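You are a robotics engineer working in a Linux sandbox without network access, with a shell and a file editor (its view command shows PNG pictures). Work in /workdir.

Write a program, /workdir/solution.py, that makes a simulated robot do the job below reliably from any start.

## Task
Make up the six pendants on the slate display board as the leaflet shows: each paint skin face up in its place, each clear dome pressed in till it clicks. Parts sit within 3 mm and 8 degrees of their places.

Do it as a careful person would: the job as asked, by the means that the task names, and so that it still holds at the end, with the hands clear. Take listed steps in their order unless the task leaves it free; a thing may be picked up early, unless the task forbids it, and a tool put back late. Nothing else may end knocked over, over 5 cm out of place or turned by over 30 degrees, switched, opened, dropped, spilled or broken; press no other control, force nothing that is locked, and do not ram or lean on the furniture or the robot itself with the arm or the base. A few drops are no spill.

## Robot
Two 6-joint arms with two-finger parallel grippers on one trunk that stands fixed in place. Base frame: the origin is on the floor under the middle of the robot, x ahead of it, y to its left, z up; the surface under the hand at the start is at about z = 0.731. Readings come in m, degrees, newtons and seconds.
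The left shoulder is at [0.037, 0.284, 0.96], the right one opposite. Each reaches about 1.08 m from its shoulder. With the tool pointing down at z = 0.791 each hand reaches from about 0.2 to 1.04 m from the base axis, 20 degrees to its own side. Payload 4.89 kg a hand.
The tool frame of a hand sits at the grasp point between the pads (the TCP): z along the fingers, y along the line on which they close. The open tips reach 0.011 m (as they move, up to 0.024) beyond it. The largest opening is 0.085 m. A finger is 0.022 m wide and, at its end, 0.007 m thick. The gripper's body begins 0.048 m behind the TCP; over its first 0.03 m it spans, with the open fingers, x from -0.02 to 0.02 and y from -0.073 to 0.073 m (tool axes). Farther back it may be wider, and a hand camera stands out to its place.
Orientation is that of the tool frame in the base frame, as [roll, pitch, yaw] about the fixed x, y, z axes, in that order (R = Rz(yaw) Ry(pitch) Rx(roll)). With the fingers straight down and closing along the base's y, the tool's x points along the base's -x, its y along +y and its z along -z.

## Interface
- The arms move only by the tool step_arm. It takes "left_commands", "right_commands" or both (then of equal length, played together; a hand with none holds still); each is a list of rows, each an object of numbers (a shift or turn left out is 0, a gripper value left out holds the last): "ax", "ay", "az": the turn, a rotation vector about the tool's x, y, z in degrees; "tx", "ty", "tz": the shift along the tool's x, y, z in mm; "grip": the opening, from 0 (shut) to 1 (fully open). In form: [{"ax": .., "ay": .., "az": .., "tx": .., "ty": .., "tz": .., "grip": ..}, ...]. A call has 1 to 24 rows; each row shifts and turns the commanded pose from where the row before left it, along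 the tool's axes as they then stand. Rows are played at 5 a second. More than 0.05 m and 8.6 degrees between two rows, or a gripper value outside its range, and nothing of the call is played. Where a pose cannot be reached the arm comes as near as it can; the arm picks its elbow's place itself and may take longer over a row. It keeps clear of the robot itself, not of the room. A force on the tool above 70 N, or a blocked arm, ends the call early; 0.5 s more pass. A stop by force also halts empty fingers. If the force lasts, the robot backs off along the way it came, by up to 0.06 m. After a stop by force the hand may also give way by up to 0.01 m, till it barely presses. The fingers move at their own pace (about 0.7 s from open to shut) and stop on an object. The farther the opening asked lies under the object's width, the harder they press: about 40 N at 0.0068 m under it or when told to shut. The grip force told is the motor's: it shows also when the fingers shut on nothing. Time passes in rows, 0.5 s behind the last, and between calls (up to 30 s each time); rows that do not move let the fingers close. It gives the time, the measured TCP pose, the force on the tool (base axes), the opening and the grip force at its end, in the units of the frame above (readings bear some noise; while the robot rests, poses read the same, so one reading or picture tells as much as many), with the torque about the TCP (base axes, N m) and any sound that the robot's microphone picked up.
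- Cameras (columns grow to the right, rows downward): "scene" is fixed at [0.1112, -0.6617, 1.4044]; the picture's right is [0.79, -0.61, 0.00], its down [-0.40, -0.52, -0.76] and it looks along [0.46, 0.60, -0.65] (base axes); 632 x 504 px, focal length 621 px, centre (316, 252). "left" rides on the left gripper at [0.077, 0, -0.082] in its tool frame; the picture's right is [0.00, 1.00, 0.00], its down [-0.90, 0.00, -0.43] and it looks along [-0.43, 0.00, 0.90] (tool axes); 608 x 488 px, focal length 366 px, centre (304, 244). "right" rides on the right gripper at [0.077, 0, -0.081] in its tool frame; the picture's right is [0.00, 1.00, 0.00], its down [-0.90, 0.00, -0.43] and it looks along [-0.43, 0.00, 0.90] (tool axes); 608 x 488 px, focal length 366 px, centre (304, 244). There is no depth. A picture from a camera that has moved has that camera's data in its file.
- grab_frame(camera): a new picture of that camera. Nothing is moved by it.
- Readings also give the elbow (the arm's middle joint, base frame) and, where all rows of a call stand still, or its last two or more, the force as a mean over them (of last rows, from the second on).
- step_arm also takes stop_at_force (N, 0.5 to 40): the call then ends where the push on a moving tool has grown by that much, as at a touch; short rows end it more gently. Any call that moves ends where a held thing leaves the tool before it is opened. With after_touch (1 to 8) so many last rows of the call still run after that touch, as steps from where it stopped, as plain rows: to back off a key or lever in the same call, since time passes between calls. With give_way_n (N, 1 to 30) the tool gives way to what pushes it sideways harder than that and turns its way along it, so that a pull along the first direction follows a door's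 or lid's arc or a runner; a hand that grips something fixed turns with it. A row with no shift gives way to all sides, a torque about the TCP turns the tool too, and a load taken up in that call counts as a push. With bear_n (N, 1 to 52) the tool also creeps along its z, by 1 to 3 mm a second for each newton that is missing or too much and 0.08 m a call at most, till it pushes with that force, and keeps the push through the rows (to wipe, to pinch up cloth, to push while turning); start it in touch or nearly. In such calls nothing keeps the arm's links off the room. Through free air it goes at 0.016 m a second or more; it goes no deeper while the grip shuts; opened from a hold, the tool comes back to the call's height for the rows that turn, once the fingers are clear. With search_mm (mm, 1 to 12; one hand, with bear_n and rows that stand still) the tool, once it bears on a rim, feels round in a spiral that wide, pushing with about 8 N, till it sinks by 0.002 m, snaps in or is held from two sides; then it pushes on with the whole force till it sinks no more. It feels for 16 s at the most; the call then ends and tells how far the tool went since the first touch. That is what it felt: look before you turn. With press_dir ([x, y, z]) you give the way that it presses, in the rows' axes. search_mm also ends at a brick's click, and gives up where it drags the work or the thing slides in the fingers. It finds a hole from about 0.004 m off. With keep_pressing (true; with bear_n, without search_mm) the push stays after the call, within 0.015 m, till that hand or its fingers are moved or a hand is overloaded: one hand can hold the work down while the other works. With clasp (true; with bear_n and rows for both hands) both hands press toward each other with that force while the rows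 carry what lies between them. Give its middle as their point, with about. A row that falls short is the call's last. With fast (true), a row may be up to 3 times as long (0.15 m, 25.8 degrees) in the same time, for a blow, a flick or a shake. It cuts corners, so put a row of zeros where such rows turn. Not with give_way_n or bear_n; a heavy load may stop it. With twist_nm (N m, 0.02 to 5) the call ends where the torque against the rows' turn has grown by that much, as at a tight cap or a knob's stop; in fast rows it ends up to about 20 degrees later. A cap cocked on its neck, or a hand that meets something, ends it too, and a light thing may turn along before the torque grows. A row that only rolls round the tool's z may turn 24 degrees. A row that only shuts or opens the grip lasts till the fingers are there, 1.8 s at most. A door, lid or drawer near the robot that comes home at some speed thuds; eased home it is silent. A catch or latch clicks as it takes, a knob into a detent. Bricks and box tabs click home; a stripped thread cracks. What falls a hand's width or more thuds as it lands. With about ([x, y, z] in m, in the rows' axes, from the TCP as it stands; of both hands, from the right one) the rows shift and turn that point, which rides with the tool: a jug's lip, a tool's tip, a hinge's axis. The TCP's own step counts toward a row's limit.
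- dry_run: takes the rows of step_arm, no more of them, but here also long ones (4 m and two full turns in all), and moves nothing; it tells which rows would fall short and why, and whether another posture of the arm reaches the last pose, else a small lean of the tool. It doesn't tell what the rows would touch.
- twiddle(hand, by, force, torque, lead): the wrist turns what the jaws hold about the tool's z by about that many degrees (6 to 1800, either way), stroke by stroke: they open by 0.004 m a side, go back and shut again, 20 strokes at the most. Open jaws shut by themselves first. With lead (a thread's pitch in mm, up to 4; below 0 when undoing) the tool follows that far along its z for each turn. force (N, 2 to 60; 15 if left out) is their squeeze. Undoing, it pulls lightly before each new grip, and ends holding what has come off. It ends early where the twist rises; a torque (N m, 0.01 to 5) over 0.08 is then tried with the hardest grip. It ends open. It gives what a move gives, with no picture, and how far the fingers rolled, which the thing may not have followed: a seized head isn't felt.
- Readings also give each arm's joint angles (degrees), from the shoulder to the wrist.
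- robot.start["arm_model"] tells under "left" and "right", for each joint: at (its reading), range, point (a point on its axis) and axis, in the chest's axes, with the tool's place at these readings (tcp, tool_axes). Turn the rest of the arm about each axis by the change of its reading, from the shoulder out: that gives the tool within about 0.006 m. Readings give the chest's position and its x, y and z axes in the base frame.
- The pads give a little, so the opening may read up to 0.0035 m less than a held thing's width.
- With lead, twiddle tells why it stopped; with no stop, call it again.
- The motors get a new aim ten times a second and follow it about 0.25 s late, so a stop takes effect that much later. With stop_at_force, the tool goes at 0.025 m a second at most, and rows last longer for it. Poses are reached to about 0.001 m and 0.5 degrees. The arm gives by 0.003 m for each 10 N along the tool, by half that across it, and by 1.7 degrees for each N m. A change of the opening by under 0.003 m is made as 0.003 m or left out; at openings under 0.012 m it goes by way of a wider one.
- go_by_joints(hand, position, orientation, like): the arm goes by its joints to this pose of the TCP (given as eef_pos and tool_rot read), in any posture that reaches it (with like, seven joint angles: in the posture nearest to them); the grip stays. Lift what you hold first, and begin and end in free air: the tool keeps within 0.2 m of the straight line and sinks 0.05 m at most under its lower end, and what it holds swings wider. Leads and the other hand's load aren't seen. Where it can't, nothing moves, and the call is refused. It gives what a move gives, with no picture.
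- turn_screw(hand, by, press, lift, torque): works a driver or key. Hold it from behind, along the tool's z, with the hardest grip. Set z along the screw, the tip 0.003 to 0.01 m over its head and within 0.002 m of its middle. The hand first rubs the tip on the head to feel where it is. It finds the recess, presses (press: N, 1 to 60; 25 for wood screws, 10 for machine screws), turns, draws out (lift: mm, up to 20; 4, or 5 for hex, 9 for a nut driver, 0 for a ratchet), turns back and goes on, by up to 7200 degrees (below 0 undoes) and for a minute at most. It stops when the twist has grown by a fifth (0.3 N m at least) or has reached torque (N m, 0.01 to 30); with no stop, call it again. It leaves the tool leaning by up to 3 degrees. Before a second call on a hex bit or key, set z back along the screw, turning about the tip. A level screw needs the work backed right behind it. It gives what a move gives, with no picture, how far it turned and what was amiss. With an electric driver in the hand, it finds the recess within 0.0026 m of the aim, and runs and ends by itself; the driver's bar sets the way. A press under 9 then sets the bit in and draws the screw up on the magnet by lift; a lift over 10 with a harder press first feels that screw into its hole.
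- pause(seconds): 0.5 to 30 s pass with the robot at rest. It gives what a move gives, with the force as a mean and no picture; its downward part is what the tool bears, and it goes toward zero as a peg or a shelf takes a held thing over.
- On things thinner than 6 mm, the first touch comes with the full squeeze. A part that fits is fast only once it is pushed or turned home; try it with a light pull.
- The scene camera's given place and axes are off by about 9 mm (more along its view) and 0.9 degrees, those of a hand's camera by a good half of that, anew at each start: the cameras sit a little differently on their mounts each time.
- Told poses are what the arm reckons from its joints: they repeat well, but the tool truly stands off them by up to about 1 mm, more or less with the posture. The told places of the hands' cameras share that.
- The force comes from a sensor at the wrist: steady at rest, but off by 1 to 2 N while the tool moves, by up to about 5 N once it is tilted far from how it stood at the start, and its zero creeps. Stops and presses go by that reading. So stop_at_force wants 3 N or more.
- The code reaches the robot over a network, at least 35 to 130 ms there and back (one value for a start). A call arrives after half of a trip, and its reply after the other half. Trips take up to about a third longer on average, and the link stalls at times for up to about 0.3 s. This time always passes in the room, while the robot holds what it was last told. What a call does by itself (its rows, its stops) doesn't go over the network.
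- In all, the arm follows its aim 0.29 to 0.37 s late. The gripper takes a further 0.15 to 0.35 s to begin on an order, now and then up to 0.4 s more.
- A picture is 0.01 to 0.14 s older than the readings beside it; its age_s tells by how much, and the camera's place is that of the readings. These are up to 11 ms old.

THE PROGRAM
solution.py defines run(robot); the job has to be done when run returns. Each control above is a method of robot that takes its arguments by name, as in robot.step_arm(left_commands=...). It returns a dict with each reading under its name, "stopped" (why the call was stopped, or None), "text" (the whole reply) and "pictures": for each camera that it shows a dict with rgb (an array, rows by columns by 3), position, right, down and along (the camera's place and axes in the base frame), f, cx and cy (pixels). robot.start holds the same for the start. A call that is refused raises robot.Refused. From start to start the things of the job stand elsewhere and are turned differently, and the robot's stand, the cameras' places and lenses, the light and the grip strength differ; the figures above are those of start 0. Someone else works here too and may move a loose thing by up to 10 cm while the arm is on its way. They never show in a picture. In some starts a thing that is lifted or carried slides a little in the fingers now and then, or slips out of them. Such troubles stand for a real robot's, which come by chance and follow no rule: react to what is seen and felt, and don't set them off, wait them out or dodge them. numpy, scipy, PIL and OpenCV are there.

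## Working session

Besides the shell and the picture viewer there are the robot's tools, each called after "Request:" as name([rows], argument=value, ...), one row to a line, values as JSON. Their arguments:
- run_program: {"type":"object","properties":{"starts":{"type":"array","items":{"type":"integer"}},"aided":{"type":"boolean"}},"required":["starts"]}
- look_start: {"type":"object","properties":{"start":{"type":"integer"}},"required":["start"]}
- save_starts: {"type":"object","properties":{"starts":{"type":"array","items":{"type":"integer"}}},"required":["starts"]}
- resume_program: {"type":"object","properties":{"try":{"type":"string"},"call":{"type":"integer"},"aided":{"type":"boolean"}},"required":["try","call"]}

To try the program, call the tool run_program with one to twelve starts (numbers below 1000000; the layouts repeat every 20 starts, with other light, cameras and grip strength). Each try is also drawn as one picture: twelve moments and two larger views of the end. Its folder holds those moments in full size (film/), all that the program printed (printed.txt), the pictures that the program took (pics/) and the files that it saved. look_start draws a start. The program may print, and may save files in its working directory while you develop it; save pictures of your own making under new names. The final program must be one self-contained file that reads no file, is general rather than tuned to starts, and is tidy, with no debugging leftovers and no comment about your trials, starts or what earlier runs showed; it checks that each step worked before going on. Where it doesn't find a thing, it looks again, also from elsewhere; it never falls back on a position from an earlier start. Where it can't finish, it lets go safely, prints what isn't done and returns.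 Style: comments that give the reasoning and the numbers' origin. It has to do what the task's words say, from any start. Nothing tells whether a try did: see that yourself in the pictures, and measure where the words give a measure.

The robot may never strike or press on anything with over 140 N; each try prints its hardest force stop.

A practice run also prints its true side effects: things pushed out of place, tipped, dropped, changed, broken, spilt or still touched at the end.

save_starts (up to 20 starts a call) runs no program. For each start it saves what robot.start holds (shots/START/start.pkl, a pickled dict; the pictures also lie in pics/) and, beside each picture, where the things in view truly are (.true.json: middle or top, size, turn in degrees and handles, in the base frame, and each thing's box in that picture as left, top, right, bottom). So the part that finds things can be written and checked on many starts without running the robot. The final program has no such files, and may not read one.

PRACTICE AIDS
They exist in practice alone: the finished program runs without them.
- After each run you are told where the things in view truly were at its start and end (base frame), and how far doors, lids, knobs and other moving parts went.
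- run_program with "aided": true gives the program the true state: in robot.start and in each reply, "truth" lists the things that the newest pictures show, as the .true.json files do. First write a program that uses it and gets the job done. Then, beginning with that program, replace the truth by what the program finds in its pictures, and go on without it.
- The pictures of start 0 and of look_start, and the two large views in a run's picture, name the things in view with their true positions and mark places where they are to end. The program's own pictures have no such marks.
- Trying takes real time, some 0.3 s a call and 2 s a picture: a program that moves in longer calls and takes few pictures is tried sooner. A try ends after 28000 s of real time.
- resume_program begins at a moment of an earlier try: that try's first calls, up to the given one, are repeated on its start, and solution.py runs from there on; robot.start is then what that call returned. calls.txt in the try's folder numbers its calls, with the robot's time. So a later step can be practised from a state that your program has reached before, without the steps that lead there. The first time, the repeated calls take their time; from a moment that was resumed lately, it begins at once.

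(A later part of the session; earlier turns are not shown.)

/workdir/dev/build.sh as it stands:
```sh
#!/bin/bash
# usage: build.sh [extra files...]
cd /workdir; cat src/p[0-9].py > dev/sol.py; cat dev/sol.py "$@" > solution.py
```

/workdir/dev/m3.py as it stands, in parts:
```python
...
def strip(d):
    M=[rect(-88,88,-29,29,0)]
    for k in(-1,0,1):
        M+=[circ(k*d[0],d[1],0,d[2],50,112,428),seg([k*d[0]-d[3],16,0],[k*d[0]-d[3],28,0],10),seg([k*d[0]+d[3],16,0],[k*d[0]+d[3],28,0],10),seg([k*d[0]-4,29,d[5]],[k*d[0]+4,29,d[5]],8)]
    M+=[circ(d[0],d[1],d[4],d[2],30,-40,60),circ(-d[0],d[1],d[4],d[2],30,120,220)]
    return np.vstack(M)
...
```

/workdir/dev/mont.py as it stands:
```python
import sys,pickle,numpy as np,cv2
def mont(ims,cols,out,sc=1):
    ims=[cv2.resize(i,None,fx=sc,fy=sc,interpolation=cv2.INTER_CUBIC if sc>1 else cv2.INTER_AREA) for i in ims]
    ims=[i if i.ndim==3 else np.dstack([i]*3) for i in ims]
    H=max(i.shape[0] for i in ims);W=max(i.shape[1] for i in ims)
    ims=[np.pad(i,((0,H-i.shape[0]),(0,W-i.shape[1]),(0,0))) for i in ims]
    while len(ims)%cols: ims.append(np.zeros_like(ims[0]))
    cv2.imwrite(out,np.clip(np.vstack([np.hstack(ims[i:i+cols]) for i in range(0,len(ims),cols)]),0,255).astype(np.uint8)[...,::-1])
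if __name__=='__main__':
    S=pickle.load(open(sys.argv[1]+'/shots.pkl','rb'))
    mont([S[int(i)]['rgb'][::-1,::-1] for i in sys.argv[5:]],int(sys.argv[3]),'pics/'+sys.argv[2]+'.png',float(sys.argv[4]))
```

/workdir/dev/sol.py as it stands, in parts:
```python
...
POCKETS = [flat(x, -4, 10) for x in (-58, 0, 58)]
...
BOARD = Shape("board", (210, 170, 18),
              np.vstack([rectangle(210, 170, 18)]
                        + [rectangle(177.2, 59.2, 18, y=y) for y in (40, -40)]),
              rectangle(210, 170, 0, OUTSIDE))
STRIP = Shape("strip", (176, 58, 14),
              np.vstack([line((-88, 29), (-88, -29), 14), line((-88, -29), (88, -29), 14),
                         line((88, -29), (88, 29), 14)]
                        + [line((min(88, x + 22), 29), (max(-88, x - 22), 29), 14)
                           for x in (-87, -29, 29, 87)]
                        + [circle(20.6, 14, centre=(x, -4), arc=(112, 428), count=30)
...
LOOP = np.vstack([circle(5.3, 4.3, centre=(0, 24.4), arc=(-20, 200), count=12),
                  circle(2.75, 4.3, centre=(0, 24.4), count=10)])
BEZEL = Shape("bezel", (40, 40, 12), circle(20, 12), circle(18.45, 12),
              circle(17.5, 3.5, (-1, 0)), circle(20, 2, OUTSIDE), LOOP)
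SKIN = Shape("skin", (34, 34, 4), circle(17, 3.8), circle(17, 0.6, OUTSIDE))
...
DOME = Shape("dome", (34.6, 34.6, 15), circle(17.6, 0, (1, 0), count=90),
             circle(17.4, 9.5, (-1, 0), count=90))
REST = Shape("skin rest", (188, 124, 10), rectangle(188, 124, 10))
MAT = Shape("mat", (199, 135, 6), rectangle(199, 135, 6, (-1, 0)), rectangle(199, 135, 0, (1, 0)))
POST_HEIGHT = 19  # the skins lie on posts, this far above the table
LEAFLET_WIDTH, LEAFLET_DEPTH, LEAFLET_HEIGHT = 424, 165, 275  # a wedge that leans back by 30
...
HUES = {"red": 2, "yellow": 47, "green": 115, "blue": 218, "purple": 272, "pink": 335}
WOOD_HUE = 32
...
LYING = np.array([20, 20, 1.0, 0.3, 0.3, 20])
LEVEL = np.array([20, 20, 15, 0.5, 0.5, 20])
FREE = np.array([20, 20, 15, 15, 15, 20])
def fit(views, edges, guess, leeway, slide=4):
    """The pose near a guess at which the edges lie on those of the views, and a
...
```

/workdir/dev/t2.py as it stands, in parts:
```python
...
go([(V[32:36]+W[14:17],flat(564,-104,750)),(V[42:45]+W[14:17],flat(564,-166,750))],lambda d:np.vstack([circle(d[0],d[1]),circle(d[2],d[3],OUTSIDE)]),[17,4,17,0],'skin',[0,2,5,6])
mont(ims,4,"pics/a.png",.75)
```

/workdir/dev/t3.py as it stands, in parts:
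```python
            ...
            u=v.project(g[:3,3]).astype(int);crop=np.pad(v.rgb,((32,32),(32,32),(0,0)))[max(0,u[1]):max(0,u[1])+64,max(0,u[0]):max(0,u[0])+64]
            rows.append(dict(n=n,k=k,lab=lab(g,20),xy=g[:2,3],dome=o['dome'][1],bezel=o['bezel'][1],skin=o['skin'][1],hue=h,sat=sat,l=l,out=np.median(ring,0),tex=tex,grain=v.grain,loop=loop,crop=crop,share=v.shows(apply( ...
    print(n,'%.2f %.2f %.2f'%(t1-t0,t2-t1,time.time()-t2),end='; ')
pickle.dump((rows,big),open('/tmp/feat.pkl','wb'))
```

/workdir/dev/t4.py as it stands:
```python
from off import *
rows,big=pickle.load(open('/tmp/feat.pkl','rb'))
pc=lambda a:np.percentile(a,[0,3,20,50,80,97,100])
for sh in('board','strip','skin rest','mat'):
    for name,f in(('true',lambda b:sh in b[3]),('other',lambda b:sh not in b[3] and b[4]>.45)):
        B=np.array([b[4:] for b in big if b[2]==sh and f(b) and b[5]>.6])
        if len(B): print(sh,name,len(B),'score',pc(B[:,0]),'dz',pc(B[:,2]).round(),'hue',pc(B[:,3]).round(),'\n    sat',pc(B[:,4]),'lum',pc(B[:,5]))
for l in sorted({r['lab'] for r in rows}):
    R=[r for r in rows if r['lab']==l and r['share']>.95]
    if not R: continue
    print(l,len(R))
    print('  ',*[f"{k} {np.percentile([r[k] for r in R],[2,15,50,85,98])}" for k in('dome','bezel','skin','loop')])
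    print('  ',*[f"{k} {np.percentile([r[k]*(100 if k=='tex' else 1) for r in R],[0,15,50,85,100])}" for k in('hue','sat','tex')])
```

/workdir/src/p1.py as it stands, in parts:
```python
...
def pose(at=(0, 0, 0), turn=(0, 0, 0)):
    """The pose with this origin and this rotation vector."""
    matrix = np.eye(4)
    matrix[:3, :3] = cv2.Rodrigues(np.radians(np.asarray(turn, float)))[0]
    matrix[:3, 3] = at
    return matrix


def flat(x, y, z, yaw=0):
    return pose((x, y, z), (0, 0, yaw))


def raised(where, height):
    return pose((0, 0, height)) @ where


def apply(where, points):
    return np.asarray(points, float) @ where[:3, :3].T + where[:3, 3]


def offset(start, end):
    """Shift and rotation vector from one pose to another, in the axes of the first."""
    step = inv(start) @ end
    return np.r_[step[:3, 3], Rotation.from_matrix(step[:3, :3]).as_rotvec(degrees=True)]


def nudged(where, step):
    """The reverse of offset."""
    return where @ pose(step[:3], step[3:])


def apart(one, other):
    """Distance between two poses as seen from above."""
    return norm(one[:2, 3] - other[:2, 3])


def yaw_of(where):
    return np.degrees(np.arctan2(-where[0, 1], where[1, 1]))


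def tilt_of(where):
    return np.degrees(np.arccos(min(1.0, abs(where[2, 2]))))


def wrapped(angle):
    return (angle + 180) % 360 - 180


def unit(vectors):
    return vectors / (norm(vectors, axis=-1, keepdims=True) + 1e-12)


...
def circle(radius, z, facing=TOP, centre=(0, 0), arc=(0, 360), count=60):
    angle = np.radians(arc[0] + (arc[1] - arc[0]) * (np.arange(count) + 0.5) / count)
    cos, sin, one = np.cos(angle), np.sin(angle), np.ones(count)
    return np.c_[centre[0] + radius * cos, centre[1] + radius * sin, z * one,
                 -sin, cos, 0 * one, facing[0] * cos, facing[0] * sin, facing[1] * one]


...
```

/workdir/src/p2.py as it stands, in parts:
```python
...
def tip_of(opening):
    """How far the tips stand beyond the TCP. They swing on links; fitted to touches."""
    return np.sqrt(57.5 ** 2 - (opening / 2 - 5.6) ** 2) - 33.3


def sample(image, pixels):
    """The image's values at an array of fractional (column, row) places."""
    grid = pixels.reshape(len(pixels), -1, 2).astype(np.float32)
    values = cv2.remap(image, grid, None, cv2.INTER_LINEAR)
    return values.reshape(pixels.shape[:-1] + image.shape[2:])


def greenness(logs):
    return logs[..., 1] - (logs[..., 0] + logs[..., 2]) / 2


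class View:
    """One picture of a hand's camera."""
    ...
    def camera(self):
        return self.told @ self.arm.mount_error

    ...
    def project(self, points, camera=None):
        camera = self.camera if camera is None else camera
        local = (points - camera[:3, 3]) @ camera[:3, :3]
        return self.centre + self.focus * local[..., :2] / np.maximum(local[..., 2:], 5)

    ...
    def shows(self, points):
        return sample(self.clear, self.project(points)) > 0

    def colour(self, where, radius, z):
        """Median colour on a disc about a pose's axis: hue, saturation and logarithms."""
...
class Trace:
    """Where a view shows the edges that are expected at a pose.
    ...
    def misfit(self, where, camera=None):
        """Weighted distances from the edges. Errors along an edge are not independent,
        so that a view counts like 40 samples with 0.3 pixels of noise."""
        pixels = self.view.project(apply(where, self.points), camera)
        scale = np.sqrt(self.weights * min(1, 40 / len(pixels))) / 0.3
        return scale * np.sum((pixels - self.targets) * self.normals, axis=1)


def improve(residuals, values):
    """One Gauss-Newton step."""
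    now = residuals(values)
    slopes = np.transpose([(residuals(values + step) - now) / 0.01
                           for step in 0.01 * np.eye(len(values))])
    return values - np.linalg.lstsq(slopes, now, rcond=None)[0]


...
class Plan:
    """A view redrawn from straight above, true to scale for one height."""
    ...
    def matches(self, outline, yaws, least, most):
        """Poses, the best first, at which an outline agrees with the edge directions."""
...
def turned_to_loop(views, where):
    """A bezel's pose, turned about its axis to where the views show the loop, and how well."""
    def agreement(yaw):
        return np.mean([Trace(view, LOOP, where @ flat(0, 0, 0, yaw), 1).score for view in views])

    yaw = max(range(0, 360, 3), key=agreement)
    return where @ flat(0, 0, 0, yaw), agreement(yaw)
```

```bash
cd /workdir && sed -i 's/crop=crop,/crop=crop.copy(),/' dev/t3.py && python3 dev/t3.py; echo; python3 dev/t4.py
```

```text
20 0.42 0.12 0.39; 21 0.48 0.12 0.44; 22 0.48 0.12 0.59; 23 0.53 0.13 0.54; 24 0.46 0.13 0.53; 25 0.46 0.12 0.26; 26 0.52 0.13 0.64; 27 0.53 0.13 0.49; 28 0.48 0.12 0.56; 29 0.52 0.13 0.64; 30 0.49 0.13 0.49; 31 0.46 0.13 0.39; 32 0.52 0.12 0.48; 33 0.45 0.13 0.34; 34 0.47 0.12 0.58; 35 0.48 0.12 0.34; 36 0.50 0.13 0.69; 37 0.52 0.13 0.57; 38 0.47 0.13 0.60; 39 0.54 0.13 0.46; 
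board true 38 score [0.45 0.53 0.64 0.83 0.91 0.93 0.93] dz [-13. -10.  -7.  -2.   2.   4.   6.] hue [ 20.  25.  40. 185. 220. 233. 320.] 
    sat [0.01 0.01 0.02 0.05 0.08 0.13 0.13] lum [-0.22 -0.14 -0.07 -0.03  0.    0.11  0.15]
board other 13 score [0.45 0.45 0.46 0.47 0.52 0.59 0.62] dz [-10. -10.  -6.  -2.  -0.   3.   3.] hue [ 37.  37.  49.  85. 207. 220. 220.] 
    sat [0.01 0.02 0.03 0.06 0.11 0.32 0.4 ] lum [-0.76 -0.71 -0.12 -0.08  0.07  0.31  0.38]
strip true 65 score [0.36 0.44 0.87 0.93 0.94 0.96 0.96] dz [-13. -11.  -3.   4.   7.  12.  14.] hue [32. 33. 36. 38. 41. 47. 48.] 
    sat [0.15 0.16 0.21 0.26 0.3  0.33 0.37] lum [0.08 0.16 0.32 0.51 0.59 0.85 0.93]
strip other 49 score [0.45 0.46 0.48 0.54 0.63 0.8  0.83] dz [-12.  -8.  -3.   4.   8.  12.  13.] hue [ 22.  23.  28.  37.  44. 210. 221.] 
    sat [0.01 0.04 0.16 0.27 0.42 0.49 0.76] lum [-0.56 -0.32  0.01  0.19  0.59  0.88  0.95]
skin rest other 212 score [0.45 0.45 0.51 0.59 0.76 0.95 0.96] dz [-6. -2.  1.  4.  6. 11. 14.] hue [ 12.  25.  31.  39.  86. 222. 327.] 
    sat [0.01 0.01 0.08 0.22 0.42 0.48 0.55] lum [-0.91 -0.75 -0.46 -0.06  0.13  0.38  0.85]
mat other 202 score [0.45 0.45 0.53 0.62 0.76 0.95 0.97] dz [-3.  0.  3.  6.  9. 13. 16.] hue [  0.  24.  31.  39.  85. 225. 354.] 
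    sat [0.01 0.01 0.07 0.2  0.37 0.47 0.53] lum [-1.33 -0.77 -0.53 -0.1   0.1   0.41  0.59]
? 2900
   dome [0.24 0.3  0.36 0.46 0.89] bezel [0.19 0.23 0.27 0.35 0.54] skin [0.24 0.29 0.35 0.44 0.78] loop [0.   0.   0.   0.   0.39]
   hue [  0.57  33.17  40.16 113.44 359.23] sat [0.   0.13 0.25 0.39 0.87] tex [ 0.12  0.77  1.66  7.3  30.49]
blue paint skin disc 37
   dome [0.43 0.61 0.83 0.89 0.92] bezel [0.3  0.39 0.43 0.48 0.53] skin [0.54 0.72 0.81 0.88 0.95] loop [0.   0.   0.29 0.33 0.38]
   hue [ 38.52 222.76 223.92 225.9  229.05] sat [0.16 0.4  0.54 0.64 0.68] tex [ 3.58  6.04  9.78 13.03 17.32]
clear dome 69
   dome [0.45 0.54 0.8  0.92 0.95] bezel [0.29 0.37 0.45 0.53 0.6 ] skin [0.42 0.53 0.69 0.89 0.94] loop [0.   0.   0.3  0.39 0.42]
   hue [ 34.19  58.73  88.44 124.09 158.65] sat [0.03 0.08 0.14 0.18 0.22] tex [0.49 1.08 2.01 3.53 5.56]
display strip 63
   dome [0.49 0.56 0.62 0.73 0.78] bezel [0.36 0.42 0.47 0.53 0.56] skin [0.42 0.48 0.53 0.6  0.64] loop [0.   0.24 0.32 0.37 0.44]
   hue [32.27 35.29 38.27 41.03 48.35] sat [0.15 0.2  0.26 0.3  0.37] tex [0.3  0.39 0.57 0.78 1.21]
green paint skin disc 44
   dome [0.29 0.56 0.72 0.85 0.93] bezel [0.31 0.34 0.41 0.45 0.48] skin [0.47 0.71 0.76 0.86 0.94] loop [0.   0.   0.27 0.33 0.37]
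   hue [100.11 105.4  110.22 114.54 125.19] sat [0.27 0.34 0.51 0.62 0.67] tex [ 3.65  4.88  7.79  9.99 14.26]
pendant bezel 207
   dome [0.55 0.67 0.79 0.85 0.88] bezel [0.42 0.55 0.66 0.75 0.83] skin [0.47 0.59 0.69 0.78 0.84] loop [0.29 0.55 0.7  0.82 0.87]
   hue [  8.47  30.27  36.65  41.6  340.26] sat [0.02 0.05 0.12 0.17 0.31] tex [0.28 0.48 0.71 1.1  4.27]
pink paint skin disc 50
   dome [0.26 0.47 0.7  0.91 0.94] bezel [0.23 0.36 0.46 0.5  0.53] skin [0.26 0.64 0.73 0.92 0.96] loop [0.   0.   0.32 0.37 0.39]
   hue [333.97 339.36 344.66 348.92 353.81] sat [0.27 0.35 0.4  0.42 0.48] tex [1.19 1.47 2.04 2.48 9.23]
purple paint skin disc 44
   dome [0.45 0.59 0.8  0.89 0.92] bezel [0.3  0.38 0.43 0.48 0.51] skin [0.68 0.72 0.81 0.89 0.93] loop [0.   0.   0.28 0.31 0.35]
   hue [261.76 267.57 272.11 275.82 286.02] sat [0.18 0.41 0.54 0.6  0.65] tex [ 3.31  5.57  7.94 10.31 12.53]
red paint skin disc 46
   dome [0.26 0.51 0.69 0.84 0.9 ] bezel [0.3  0.34 0.41 0.46 0.51] skin [0.34 0.63 0.78 0.85 0.91] loop [0.   0.   0.26 0.33 0.38]
   hue [  0.62   2.83   4.57   5.71 356.26] sat [0.26 0.61 0.69 0.75 0.77] tex [ 3.43  6.38 10.87 13.45 16.57]
slate display board 1
   dome [0.39 0.39 0.39 0.39 0.39] bezel [0.28 0.28 0.28 0.28 0.28] skin [0.32 0.32 0.32 0.32 0.32] loop [0. 0. 0. 0. 0.]
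   hue [208.96 208.96 208.96 208.96 208.96] sat [0.08 0.08 0.08 0.08 0.08] tex [0.58 0.58 0.58 0.58 0.58]
yellow paint skin disc 38
   dome [0.27 0.5  0.73 0.88 0.93] bezel [0.24 0.34 0.43 0.47 0.49] skin [0.3  0.64 0.74 0.86 0.94] loop [0.   0.   0.3  0.35 0.41]
   hue [31.86 42.89 45.59 48.33 51.25] sat [0.43 0.57 0.77 0.85 0.88] tex [ 2.54  3.43  5.86  9.5  13.23]
```

```bash
cd /workdir && cat > dev/t5.py <<'E'
from off import *
rows,big=pickle.load(open('/tmp/feat.pkl','rb'))
def c(r):
    im=cv2.resize(np.clip(r['crop']*1.3,0,255).astype(np.uint8),(96,96));im=np.pad(im,((0,24),(0,4),(0,0)))
    cv2.putText(im,'%d %d %d L%d'%(r['dome']*100,r['bezel']*100,r['skin']*100,r['loop']*100),(0,106),0,.38,(255,255,255),1)
    cv2.putText(im,'%d h%d s%d t%d'%(r['n'],r['hue'],r['sat']*100,r['tex']*100),(0,117),0,.33,(255,255,0),1);return im
R=[r for r in rows if r['share']>.95]
a=sorted([r for r in R if r['lab']=='?' and max(r['dome'],r['bezel'],r['skin'])>.53],key=lambda r:-r['dome']);print(len(a))
ims=[c(r) for r in a[:150:10]+a[150:][:113]]+[c(r) for r in R if r['lab']=='clear dome' and r['dome']<.62][:16]+[c(r) for r in R if 'bezel' in r['lab'] and r['bezel']<.5][:16]+[c(r) for r in R if 'skin' in r['lab'] and r['skin']<.6][:16]
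mont(ims,16,'pics/a.png')
E
python3 dev/t5.py
```

```text
355
```

View /workdir/pics/a.png

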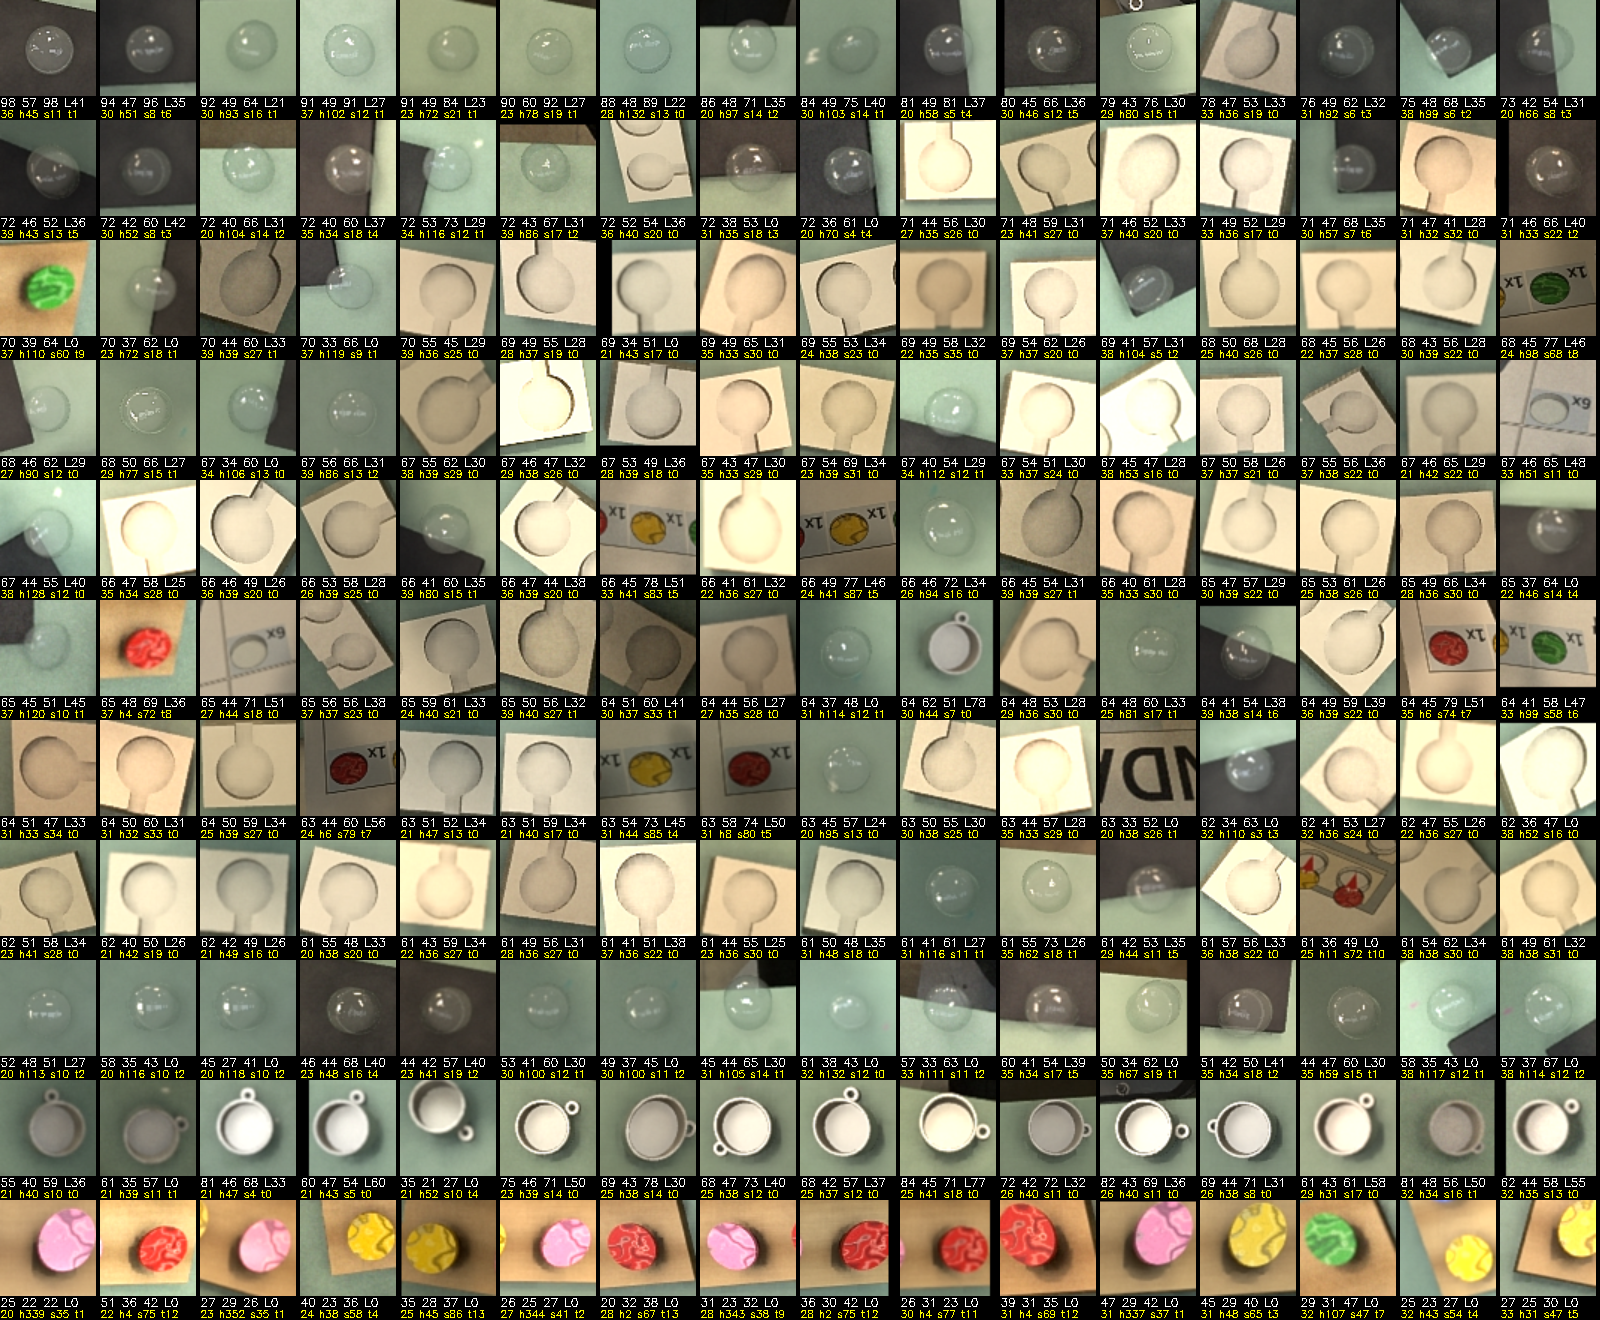

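```bash
cd /workdir && cat > src/p3.py <<'E'


# ----------------------------------------------------------------- the table

class Thing:
    """Something that was seen on the table."""

    def __init__(self, shape, where, colour=None):
        self.shape, self.pose, self.colour = shape, where, colour
        self.seated = False
        self.failures = 0
        self.pattern = None  # of a skin, to tell how it is turned
        self.sighting = np.inf  # distance of the best look at it so far

    def distance(self, points):
        return self.shape.distance(apply(inv(self.pose), points))

    def beside(self, points):
        """Distance of points from the thing as seen from above; negative over it."""
        local = apply(inv(self.pose), np.c_[points[:, :2], np.full(len(points), self.pose[2, 3])])
        if self.shape.round:
            return norm(local[:, :2], axis=1) - self.shape.width / 2
        return (abs(local[:, :2]) - (self.shape.length / 2, self.shape.width / 2)).max(axis=1)

    @property
    def top(self):
        return self.pose[2, 3] + self.shape.height


def paint_of(view, where):
    """The name of the paint on a disc at this pose, or None if it shows none."""
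    hue, saturation, _ = view.colour(where, 12, SKIN.height)
    name = min(HUES, key=lambda paint: abs(wrapped(hue - HUES[paint])))
    # The table is a dull green and bare wood a dull yellow, so those two must be vivid.
    vivid = saturation > (0.45 if name in ("green", "yellow") else 0.28)
    return name if vivid and abs(wrapped(hue - HUES[name])) < min(22, abs(hue - WOOD_HUE)) else None


def pattern_of(view, where):
    """Spectrum of a skin's marbling along rings, without the slow changes that light makes."""
    rings = apply(where, [circle(radius, SKIN.height, count=180)[:, :3] for radius in range(4, 16)])
    spectrum = np.fft.rfft(sample(view.logs, view.project(rings)).mean(axis=2))
    spectrum[:, :3] = 0
    return unit(spectrum)


class Table:
    """What is known of the table, its walls and all that stands on it."""

    CELL = 5

    def __init__(self):
        self.z = 731.0  # as the brief gives it; measured once the board is found
        xs, ys = np.arange(-100, 1500, self.CELL), np.arange(-1400, 1400, self.CELL)
        self.cells = np.stack(np.meshgrid(xs, ys, indexing="ij"), axis=-1).astype(float)
        self.seen = np.zeros(self.cells.shape[:2], bool)
        self.green = self.seen.copy()
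        self.frame = np.eye(4)  # x runs from the front edge to the back wall
        self.low = self.high = None  # the corners of the top, in that frame
        self.leaflets = []
        self.surveyed = False
        self.things = []

    def all(self, shape):
        return [thing for thing in self.things if thing.shape is shape]

    def forget(self, thing):
        if thing in self.things:
            self.things.remove(thing)

    # -- room to move

    def chart(self, view):
        """Add a view from high up to the map of the green top, and outline the top anew."""
        points = np.dstack([self.cells, np.full(self.seen.shape, self.z)])
        pixels = view.project(points)
        shown = (sample(view.clear, pixels) > 0) & ((points - view.eye) @ view.camera[:3, 2] > 50)
        shown &= norm(points - view.eye, axis=2) < 2.2 * (view.eye[2] - self.z)
        logs = sample(cv2.GaussianBlur(view.logs, (0, 0), 1.2), pixels)
        # Walls, floor and paper are beige or brown: more red than green, under any colour cast.
        green = shown & (greenness(logs) > 0.055) & (logs[..., 1] > logs[..., 0] + 0.01)
        self.seen |= shown
        self.green |= ndimage.binary_opening(green)
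        patches, _ = ndimage.label(self.green)
        sizes = np.bincount(patches.ravel())
        top = self.cells[self.green & (sizes[patches] > 400)]
        if len(top) == 0:
            return
        hull = cv2.convexHull(np.float32(top))[:, 0]
        # The top is far longer than deep, so it is narrowest straight across.
        yaw = min(np.arange(-60, 60, 0.5), key=lambda a: np.ptp(hull @ flat(0, 0, 0, a)[:2, 0]))
        self.frame = flat(0, 0, 0, yaw)
        local = hull @ self.frame[:2, :2]
        self.low, self.high = local.min(axis=0), local.max(axis=0)

    def find_leaflets(self):
        """Find the leaflets by their lower edges: green before and beside, none behind."""
        points = self.cells.reshape(-1, 2)
        explained = self.green.copy()
        for thing in self.things:
            if not thing.shape.round:
                explained |= thing.beside(points).reshape(explained.shape) < 8
        evidence = np.float32(self.seen) - 2 * np.float32(explained & self.seen)
        evidence[(self.cells @ self.frame[:2, 0] < self.low[0] + 50)] = -1
        span = np.arange(-250, 251, self.CELL)
        around = np.stack(np.meshgrid(span, span, indexing="ij"), axis=-1)
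        yaws, scores = yaw_of(self.frame) + np.arange(-16, 17, 2), []
        for yaw in yaws:
            behind, aside = np.moveaxis(around @ flat(0, 0, 0, yaw)[:2, :2], 2, 0)
            inner = (behind >= 0) & (behind < 30) & (abs(aside) < LEAFLET_WIDTH / 2)
            outer = (behind >= -15) & (behind < 30) & (abs(aside) < LEAFLET_WIDTH / 2 + 25)
            outer &= ~inner
            scores.append(np.minimum(cv2.filter2D(evidence, -1, inner / inner.sum()),
                                     -cv2.filter2D(evidence, -1, outer / outer.sum())))
        best, self.leaflets = np.max(scores, axis=0), []
        while best.max() > 0.4:
            peak = np.unravel_index(np.argmax(best), best.shape)
            yaw = yaws[np.argmax([score[peak] for score in scores])]
            self.leaflets.append(flat(*self.cells[peak], 0, yaw))
            local = (self.cells - self.cells[peak]) @ self.leaflets[-1][:2, :2]
            best[(abs(local) < (100, LEAFLET_WIDTH)).all(axis=2)] = 0

    def leaflet_distance(self, points):
        distance = np.full(points.shape[:-1], np.inf)
        for leaflet in self.leaflets:
            x, y, z = np.moveaxis(apply(inv(raised(leaflet, self.z)), points), -1, 0)
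            face = (z * LEAFLET_DEPTH - x * LEAFLET_HEIGHT) / np.hypot(LEAFLET_DEPTH, LEAFLET_HEIGHT)
            side = np.max([face, z - LEAFLET_HEIGHT, x - LEAFLET_DEPTH - 50], axis=0)
            end = abs(y) - LEAFLET_WIDTH / 2
            distance = np.minimum(distance, np.where((side > 0) & (end > 0), np.hypot(side, end),
                                                     np.maximum(side, end)))
        return distance

    def room(self, points):
        """Distance of points from all that is tall. Beyond the known top there is taken
        to be wall, except on the robot's side."""
        x, y, z = np.moveaxis(apply(inv(self.frame), points), -1, 0)
        distance = np.min([self.high[0] - x, self.high[1] - y, y - self.low[1],
                           self.leaflet_distance(points)], axis=0)
        return distance if self.surveyed else np.minimum(distance, z - self.z - LEAFLET_HEIGHT)

    def lattice(self, spacing, border):
        """Evenly spread points on the top."""
        axes = [np.linspace(low + border, high - border,
                            max(1, int(np.ceil((high - low - 2 * border) / spacing)) + 1))
                for low, high in zip(self.low, self.high)]
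        return apply(self.frame, [(x, y, self.z) for x, y in itertools.product(*axes)])

    def free_spots(self, part):
        """Places on the bare top where a part can lie in any turn, with room for the fingers."""
        radius = norm(part.shape.hull[0, :2]) + 25
        spots = self.lattice(30, radius + 20)
        bare = ndimage.distance_transform_edt(ndimage.binary_closing(self.green, iterations=5))
        cells = np.int32((spots[:, :2] - self.cells[0, 0]) / self.CELL)
        free = bare[cells[:, 0], cells[:, 1]] * self.CELL > radius - 15
        for thing in self.things:
            if thing is not part:
                free &= thing.beside(spots) > radius
        return spots[free]

    # -- things

    def heights(self, points, beneath):
        """Height of the highest of these things, or of the top, under each point."""
        return np.max([np.full(len(points), self.z)] + [
            np.where(thing.beside(points) < 0, thing.top, self.z) for thing in beneath], axis=0)

    def resting_poses(self, shape, where):
        """The ways in which a part can lie at this place: level on what is under it,
        or, across an edge, tipped until its middle is lowest."""
        x, y, yaw = where[0, 3], where[1, 3], yaw_of(where)
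        beneath = [thing for thing in self.things
                   if apart(thing.pose, where) > 20 or thing.shape.length > shape.length]
        foot = np.vstack([shape.outline[::2, :3] * (share, share, 0) for share in (0.4, 0.7, 0.97)])
        foot = apply(flat(0, 0, 0, yaw), np.r_[[(0, 0, 0)], foot])
        heights = self.heights(foot + (x, y, 0), beneath)
        poses = [flat(x, y, z, yaw) for z in sorted(set(heights), key=lambda z: z != heights[0])]
        if shape is SKIN and any(rest.beside(where[None, :3, 3]) < 0 for rest in self.all(REST)):
            poses.insert(0, flat(x, y, self.z + POST_HEIGHT, yaw))
        if np.ptp(heights) > 2:
            turns = [tilt * np.array([np.cos(a), np.sin(a), 0]) for tilt in (2, 5, 10, 15, 20, 28, 36)
                     for a in np.radians(np.arange(0, 360, 15))]
            middles = [np.max(heights - apply(pose(turn=turn), foot)[:, 2]) for turn in turns]
            poses.append(pose((x, y, min(middles)), turns[np.argmin(middles)]) @ flat(0, 0, 0, yaw))
        return poses

    def measure(self, views, shape, where, edges=None):
        """Fit a part that shows at about this pose, in each way in which it can lie there."""
        edges = shape.edges if edges is None else edges
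        eye, middle = views[0].eye, np.array([0, 0, edges[:, 2].mean()])
        ray = apply(where, middle) - eye
        leeway = LYING * (1, 1, 1 if views[0].arm.calibrated else 5, 1, 1, 1)
        best, least = (where, 0.0), 0
        for guess in self.resting_poses(shape, where):
            centre = apply(guess, middle)
            guess[:3, 3] += eye + ray * (centre[2] - eye[2]) / ray[2] - centre
            tipped = tilt_of(guess) > 1
            found = fit(views, edges, guess, leeway + tipped * np.array([0, 0, 1, 4, 4, 0]))
            if found[1] > least:
                # The likelier poses come first, so a later one has to be clearly better.
                best, least = found, found[1] + 0.03
        return best

    def enter(self, view, shape, where, colour=None):
        """Note a sighting, as a thing already known if it can be that one."""
        single = colour is not None or shape in (BOARD, REST, MAT)
        known = [thing for thing in self.all(shape)
                 if thing.colour == colour and (single or apart(thing.pose, where) < 25)]
        thing = known[0] if known else Thing(shape, where, colour)
        if thing.seated:
            return thing
        if not known:
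            self.things.append(thing)
        if shape in (BOARD, REST, MAT) and where[:3, 1] @ thing.pose[:3, 1] < 0:
            where = where @ flat(0, 0, 0, 180)  # they look the same both ways round
        sighting = norm(view.eye - where[:3, 3]) * (1 if view.arm.calibrated else 3)
        if sighting < max(330, thing.sighting) or apart(thing.pose, where) > 25:
            thing.pose, thing.sighting = where, sighting
        return thing

    def spot_large(self, view):
        """Find the board, the strips, the skin rest and the mat in a view."""
        plan, found = Plan(view, self.z + 13, (view.eye[2] - self.z) / 170), []
        directions = plan.directions()
        for shape in (BOARD, STRIP, REST, MAT):
            yaws = np.add.outer(directions, range(0, 360 if shape is STRIP else 180, 90)).ravel()
            for guess in plan.matches(shape.outline, yaws, 0.25, 3):
                where, score = max((fit([view], shape.edges, guess @ turn, LEVEL)
                                    for turn in (np.eye(4), flat(0, 0, 0, 180))),
                                   key=lambda result: result[1])
                if score < 0.62 or Trace(view, shape.edges, where).share < 0.7:
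                    continue
                hue, saturation, logs = view.colour(where, 20, shape.height)
                wooden = saturation > 0.3 and abs(hue - WOOD_HUE) < 15
                dark = logs.mean() < np.median(view.logs[view.clear > 0]) and not wooden
                if {REST: wooden, MAT: dark}.get(shape, True) and not any(
                        thing.beside(where[None, :3, 3]) < 0 for thing in found if shape is not STRIP):
                    found.append(self.enter(view, shape, where))
        return found

    def identify(self, view, where):
        """Tell which round part shows at about this pose, if any: its shape, pose and paint."""
        if paint_of(view, where):
            found, score = self.measure([view], SKIN, raised(where, -2))
            paint = paint_of(view, found)
            return (SKIN, found, paint) if paint and score > 0.5 else None
        cup, cup_score = self.measure([view], BEZEL, raised(where, -9), BEZEL.edges[:-len(LOOP)])
        # Glass shows the colour of what is under it; a bezel is grey and has its loop.
        inside = greenness(view.colour(where, 11, 0)[2])
        outside = greenness(sample(view.logs, view.project(apply(where, circle(26, 0)[:, :3]))))
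        opaque = inside < 0.5 * np.percentile(outside, 15) and np.percentile(outside, 15) > 0.055
        if cup_score > 0.4:
            cup, loop_score = turned_to_loop([view], cup)
            if opaque or cup_score + loop_score > 1.12:
                return BEZEL, cup, None
        found, score = self.measure([view], DOME, raised(where, -5))
        return (DOME, found, None) if score > 0.52 and not opaque else None

    def spot_round(self, view):
        """Find the loose bezels, skins and domes in a view."""
        plan, found = Plan(view, self.z + 12, max(0.8, (view.eye[2] - self.z) / 350)), []
        # Rings of several sizes, for the three kinds lying higher or lower than the plan.
        rings = [ring for radius in (17, 18.5, 20, 21.5, 15.5)
                 for ring in plan.matches(circle(radius, 0), [0], 0.33, 16)]
        # Pockets, and parts that sit in them, are rings too.
        taken = [apply(strip.pose @ pocket, (0, 0, 6)) for strip in self.all(STRIP)
                 for pocket in POCKETS]
        taken += [apply(thing.pose, (0, 0, 10)) for thing in self.all(BEZEL) if thing.seated]
        taken = [(point, 9) for point in taken]
        for ring in rings:
            point = ring[:3, 3]
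            local = apply(inv(self.frame), point)[:2]
            if (any(norm(np.cross(other - point, unit(view.eye - point))) < gap for other, gap in taken)
                    or (local < self.low - 10).any() or (local > self.high + 10).any()
                    or self.leaflet_distance(np.linspace(point, view.eye, 40)).min() < 8
                    or not view.shows(apply(ring, BEZEL.hull * (1, 1, 0))).all()):
                continue
            identity = self.identify(view, ring)
            taken.append((point, 22 if identity else 3))
            if identity:
                found.append(self.enter(view, *identity))
        return found

    def spot(self, view, large=True):
        """Bring the things up to date with a view. A loose part is dropped from the
        list when a good look at its place no longer shows it."""
        found = (self.spot_large(view) if large else []) + self.spot_round(view)
        for thing in list(self.things):
            if thing in found or thing.seated or not (thing.shape.round or large and thing.shape is STRIP):
                continue
            replaced = any(apart(thing.pose, other.pose) < 20 for other in found
                           if other.shape.round and thing.shape.round and other.sighting <= thing.sighting)
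            sight = view.eye - thing.pose[:3, 3]
            plain = (norm(sight) < 330 and sight[2] > 0.85 * norm(sight)
                     and view.shows(apply(thing.pose, thing.shape.hull * 1.1)).all())
            if replaced or plain:
                self.forget(thing)
        return found
E
cat > src/p4.py <<'E'


# ------------------------------------------------------------------ the arms

class Trouble(Exception):
    """A step did not work out; the text says how."""


DOWN = pose(turn=(0, 180, 0))  # fingers down, closing along y, the camera toward -x
OPEN = 85
TOUCH = 4  # the least force that the wrist's sensor tells safely while the tool moves


def between(start, end, yaw=None, stride=45):
    """Poses from start to end, no farther apart than a row may go (50 mm, 8.6 degrees)."""
    yaw = wrapped(yaw_of(end) - yaw_of(start)) if yaw is None else yaw
    rest = offset(flat(0, 0, 0, yaw) @ start, end)[3:]
    shift = end[:3, 3] - start[:3, 3]
    count = int(max(norm(shift) / stride, (abs(yaw) + norm(rest)) / 8.2)) + 1
    path = []
    for share in np.arange(1, count + 1) / count:
        path.append(flat(0, 0, 0, yaw * share) @ start @ pose(turn=rest * share))
        path[-1][:3, 3] = start[:3, 3] + shift * share
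    return path


def carried(tools, points):
    """Points of the tool's frame, for each of many tool poses."""
    return np.einsum("nij,kj->nki", tools[:, :3, :3], points) + tools[:, None, :3, 3]


class Arm:
    """One arm with its gripper and camera."""

    # From the arm model: upper arm, forearm, the wrist's two offsets, and wrist to TCP.
    UPPER, FORE, ASIDE, LINK, HAND = 425, 392, 134, 100, 242

    def __init__(self, robot, name, table):
        self.robot, self.name, self.table, self.other = robot, name, table, None
        self.side = 1 if name == "left" else -1
        self.base = 1000 * np.add(robot.start["chest position"],
                                  robot.start["arm_model"][name]["point"][0])
        self.mount_error, self.calibrated = np.eye(4), False
        self.held, self.in_hand = None, None  # the part in the fingers, and its pose in the tool
        self.parked, self.heard = False, ""
        self.read(robot.start)
        self.aim = self.pose  # rows count from the commanded pose, which is not told
        self.mount = inv(self.pose) @ View(robot.start["pictures"][name], self).told

    def read(self, reply):
        turn = Rotation.from_euler("xyz", reply[self.name + "_tool_rot"], degrees=True)
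        self.pose = pose(1000 * np.array(reply[self.name + "_eef_pos"]), turn.as_rotvec(degrees=True))
        self.opening = 1000 * reply[self.name + "_width"]
        self.heard += str(reply.get("heard") or "")

    def picture(self):
        return View(self.robot.grab_frame(camera=self.name)["pictures"][self.name], self)

    # -- reach and room

    def posture(self, tools):
        """For tool poses: balls that enclose the arm (centres, radii), the margin to the
        limits of its reach, and the hand's yaw counted on through the last joint."""
        axis, up = tools[:, :3, 2], np.array([0, 0, 1.0])
        wrist = tools[:, :3, 3] - self.HAND * axis
        x, y, _ = (wrist - self.base).T
        heading = np.arctan2(y, x) + self.side * np.arcsin(np.minimum(1, self.ASIDE / np.hypot(x, y)))
        ahead = np.c_[np.cos(heading), np.sin(heading), 0 * heading]
        outward = self.side * np.cross(up, ahead)
        link = unit(np.cross(axis, self.side * outward))
        knuckle = wrist - self.LINK * link
        forearm_end = knuckle + self.ASIDE * outward
        out, rise = np.sum((knuckle - self.base) * ahead, axis=1), knuckle[:, 2] - self.base[2]
        span = np.hypot(out, rise)
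        lift = np.arctan2(rise, out) + np.arccos(np.clip(
            (self.UPPER ** 2 + span ** 2 - self.FORE ** 2) / (2 * self.UPPER * span), -1, 1))
        elbow = self.base + self.UPPER * (np.cos(lift)[:, None] * ahead + np.sin(lift)[:, None] * up)
        roll = np.degrees(np.arctan2(np.sum(np.cross(link, tools[:, :3, 0]) * axis, axis=1),
                                     -np.sum(link * tools[:, :3, 0], axis=1)))
        # The elbow neither folded, stretched nor behind the trunk; the last joint within 175.
        margin = np.min([span - 150, 805 - span, self.UPPER * np.cos(lift) + 130,
                         3 * (170 - abs(roll))], axis=0)
        half, tip = self.opening / 2, tip_of(self.opening)
        hand = [(0, 0, -242, 62), (0, 0, -190, 52), (0, 0, -140, 46), (0, 0, -95, 48), (77, 0, -90, 36)]
        hand += [(0, side * y, z, radius) for side in (-1, 1) for y, z, radius in
                 ((50, -62, 28), (half + 12, tip - 42, 19), (half + 6, tip - 12, 14))]
        if self.held:
            hand += [(*corner, 0) for corner in apply(self.in_hand, self.held.shape.hull[::2])]
        hand = np.array(hand)
        links = [(knuckle, 65), (forearm_end, 70), (elbow, 80), (elbow - self.ASIDE * outward, 85)]
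        links += [(elbow + share * (forearm_end - elbow), 55) for share in (0.25, 0.5, 0.75)]
        centres = np.hstack([carried(tools, hand[:, :3]), np.stack([at for at, _ in links], axis=1)])
        return centres, np.r_[hand[:, 3], [r for _, r in links]], margin, np.degrees(heading) + roll

    def room(self, tools, alone=False):
        """For tool poses: how much is to spare, in reach and toward walls, leaflets, the
        table and (unless it will be out of the way) the other arm. Below 0 is too little."""
        centres, radii, margin, _ = self.posture(np.asarray(tools))
        gaps = self.table.room(centres) - radii - 12
        # All but the fingers stays above the finished pendants, which stand 45 mm high.
        gaps = np.minimum(gaps, np.where(radii > 25, centres[..., 2] - self.table.z - radii - 20, np.inf))
        if not alone:
            others, sizes, _, _ = self.other.posture(self.other.pose[None])
            spacing = norm(centres[:, :, None] - others[0], axis=3) - sizes
            gaps = np.minimum(gaps, spacing.min(axis=2) - radii - 15)
        return np.minimum(margin, gaps.min(axis=1))

    def route(self, goal):
        """A free path to a goal: straight, or else by a place where the hand has room to turn."""
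        least = min(0, self.room([self.aim])[0] - 3)  # from a tight spot, no tighter
        height = max(self.aim[2, 3], goal[2, 3])
        places = [np.r_[self.base[:2] + radius * flat(0, 0, 0, self.side * angle)[:2, 0], height + lift]
                  for radius in (400, 520, 640, 760) for angle in range(-75, 31, 15)
                  for lift in (0, 120, 300)]
        places.sort(key=lambda at: norm(at - self.aim[:3, 3]) + norm(at - goal[:3, 3]) + 3 * at[2])
        detours = ([pose(at - end[:3, 3]) @ end for end in (self.aim, goal)] for at in places)
        for stops in itertools.chain([[]], detours):
            stops = np.array([self.aim, *stops, goal])
            yaws, path = self.posture(stops)[3], []
            for start, end, rough in zip(stops, stops[1:], np.diff(yaws)):
                path += between(start, end, rough + wrapped(yaw_of(end) - yaw_of(start) - rough))
            if self.room(path).min() >= least:
                return path
        return None

    # -- moving

    def rows(self, path):
        return [dict(zip(("tx", "ty", "tz", "ax", "ay", "az"), offset(start, end).tolist()))
                for start, end in zip([self.aim, *path], path)]

    def play(self, path, opening=None, **options):
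        """Send a path as rows. Returns why it was stopped, or None."""
        for first in range(0, len(path), 24):
            rows = self.rows(path[first:first + 24])
            if opening is not None and first == 0:
                rows[0]["grip"] = float(opening) / OPEN
            reply = self.robot.step_arm(**{self.name + "_commands": rows}, **options)
            self.read(reply)
            self.aim, self.parked = path[first + len(rows) - 1], False
            if reply["stopped"]:
                self.aim = self.pose
                break
        # Small errors are mostly the servos' scatter, so only a part of them is taken over.
        error = offset(self.aim, self.pose)
        self.aim = nudged(self.aim, error * (0.4 if norm(error) < 1.5 else 1))
        return reply["stopped"]

    def follow(self, path, opening=None):
        """Go along a path through free air, and let the arm settle for a row."""
        stopped = self.play(path + path[-1:], opening)
        if stopped:
            raise Trouble(stopped)
        if norm(offset(path[-1], self.pose)) > 5:
            raise Trouble("the arm fell short of its goal")

    def travel(self, goal, opening=None):
        path = self.route(goal)
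        if path is None:
            raise Trouble("there is no free way for the arm")
        self.follow(path, opening)

    def rise(self, height):
        """Go straight up until the tips are so high above the table."""
        missing = self.table.z + height - apply(self.pose, (0, 0, tip_of(self.opening)))[2]
        if missing > 1:
            self.follow(between(self.aim, raised(self.aim, missing), stride=15))

    def arrive(self, goal, tolerance=0.35):
        """Come to a nearby pose exactly. The joints stick on steps under a millimetre,
        so each try takes a short run-up."""
        for attempt in range(4):
            run_up = pose((2 * (attempt > 0), 0, 4)) @ goal
            self.follow(between(self.aim, run_up, stride=20) + [run_up]
                        + between(run_up, goal, stride=2.5) + [goal])
            if apart(goal, self.pose) < tolerance:
                break

    def lower(self, depth, stride=1.5):
        """Go straight down by depth, or until something is touched; says whether it was."""
        goal = raised(self.aim, -depth)
        stopped = self.play(between(self.aim, goal, stride=stride) + [goal], stop_at_force=TOUCH)
        if stopped and "as was asked" not in stopped:
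            raise Trouble(stopped)
        return bool(stopped)

    def grip(self, opening):
        self.play([self.aim] * 3, opening)

    def park(self):
        """Stand aside, as far out as the walls allow, to leave the table to the other arm."""
        goals = [flat(*self.base[:2], self.table.z + 330, self.side * angle) @ pose((440, 0, 0))
                 @ flat(0, 0, 0, yaw) @ DOWN for angle in range(35, -30, -8) for yaw in (0, 60, -60)]
        for goal, room in zip(goals, self.room(goals)):
            path = self.route(goal) if room > 10 and not self.parked else None
            if path:
                self.follow(path)
                self.parked = True

    # -- looking

    def viewpoint(self, point, distance, yaw, lean):
        """The tool pose that shows a point 13 degrees above the picture's middle, clear of
        the fingers. With no lean, that is nearly straight from above."""
        sight = apply(self.mount, distance * pose(turn=(13, 0, 0))[:3, 2])
        return flat(*point, yaw) @ DOWN @ pose(turn=(0, lean, 0)) @ pose(-sight)

    def viewpoints(self, point, distance, yaw, lean=0, alone=False):
        """The possible poses from which to see a point, those most like the one asked first."""
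        options = sorted(itertools.product(range(-180, 180, 15), (-30, -15, 0, 12, 25, 40), (1, 1.3)),
                         key=lambda o: abs(o[0]) / 8 + abs(o[1] - lean) - min(0, o[1]) + 60 * o[2])
        tools = np.array([self.viewpoint(point, distance * farther, yaw + turn, leaning)
                          for turn, leaning, farther in options])
        return tools[self.room(tools, alone) > 5]

    def look_at(self, point, distance, yaw=None, lean=0):
        """Take a picture of a point, or return None if this arm cannot."""
        yaw = yaw_of(self.aim) if yaw is None else yaw
        for goal in self.viewpoints(point, distance, yaw, lean)[:8]:
            path = self.route(goal)
            if path:
                self.follow(path + [goal], OPEN)
                return self.picture()
        return None

    def calibrate(self, thing):
        """Find how the camera truly sits on the hand, from views of one thing from several
        sides: only the true mount puts it at the same place in all of them."""
        shape, traces, places = thing.shape, [], []
        x, y, _ = thing.pose[:3, 3] - self.base
        values, centre = np.zeros(12), apply(thing.pose, (0, 0, shape.height))
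        leeway = np.r_[LEVEL, 5, 5, 5, 0.6, 0.6, 0.6]  # the mount's, as the brief gives it

        def residuals(v):
            where, error = nudged(thing.pose, v[:6]), nudged(np.eye(4), v[6:])
            return np.concatenate([t.misfit(where, t.view.told @ error) for t in traces] + [v / leeway])

        for turn, lean, distance in ((0, 0, 300), (0, 40, 200), (90, 40, 200), (90, 0, 200),
                                     (0, -15, 200), (-90, 0, 200), (-90, 40, 200)):
            view = self.look_at(centre, distance, np.degrees(np.arctan2(y, x)) + turn, lean)
            if view is None:
                continue
            guess = nudged(thing.pose, values[:6])
            where, score = max((fit([view], shape.edges, raised(guess, z), FREE, 14)
                                for z in (0, -8, 8)), key=lambda result: result[1])
            if score > 0.55:
                traces.append(Trace(view, shape.edges, where))
                values = improve(residuals, improve(residuals, values))
                self.mount_error = nudged(np.eye(4), values[6:])
        scatter = 0.3 * norm(residuals(values)) / np.sqrt(40 * max(1, len(traces)))
        if len(traces) < 5 or scatter > 1.2:
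            self.mount_error = np.eye(4)
            raise Trouble(f"the views of the {shape.name} do not agree")
        thing.pose, self.calibrated = nudged(thing.pose, values[:6]), True
E
cat > src/dbg_survey.py <<'E'

import pickle
LOG=open('log.txt','w');SH=[]
def log(*a): print(*a,file=LOG,flush=True)
np.set_printoptions(precision=2,suppress=True,linewidth=200)
_pic=Arm.picture
def pic(self):
    p=self.robot.grab_frame(camera=self.name)["pictures"][self.name]
    SH.append(dict(p,hand=self.name,tcp=(self.pose[:3,3]/1000,self.pose[:3,:3]),width=self.opening/1000,cal=offset(np.eye(4),self.mount_error),calibrated=self.calibrated))
    return View(p,self)
Arm.picture=pic
def run(robot):
    table=Table();arms=[Arm(robot,n,table) for n in('left','right')];arms[0].other,arms[1].other=arms[1],arms[0]
    views=[]
    try:
        for arm in arms:
            arm.rise(400)
            home=pose((-60,0,0))@arm.aim
            for yaw,lean in((0,0),(0,25),(arm.side*80,0),(0,-20)):
                arm.follow(between(arm.aim,flat(*home[:3,3],yaw)@DOWN@pose(turn=(0,lean,0))))
                views.append(arm.picture());table.chart(views[-1]);table.spot_large(views[-1])
        table.find_leaflets()
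        log('table',yaw_of(table.frame),table.low,table.high,[(l[:2,3],yaw_of(l)) for l in table.leaflets])
        for t in table.things: log(t.shape.name,t.pose[:3,3],yaw_of(t.pose))
    finally: pickle.dump(SH,open('shots.pkl','wb'))
E
dev/build.sh src/dbg_survey.py; python3 - <<'E'
import pickle,numpy as np
P=np.array([np.r_[s['left_eef_pos'],s['right_eef_pos'],s['left_tool_rot'],s['chest position']] for s in (pickle.load(open(f'/workdir/shots/{n}/start.pkl','rb')) for n in range(20))]);print(P.min(0),P.max(0))
E
```

```text
[ 5.203e-01 -4.030e-02  9.841e-01  4.254e-01 -4.522e-01  9.724e-01
 -1.800e+02 -1.000e-01 -1.800e+02 -1.000e-04 -1.000e-04  9.597e-01] [ 6.7720e-01  4.7770e-01  1.0741e+00  6.6850e-01 -9.4700e-02  1.0817e+00
  1.8000e+02  1.0000e-01  1.8000e+02  3.0000e-04  2.0000e-04  9.6020e-01]
```

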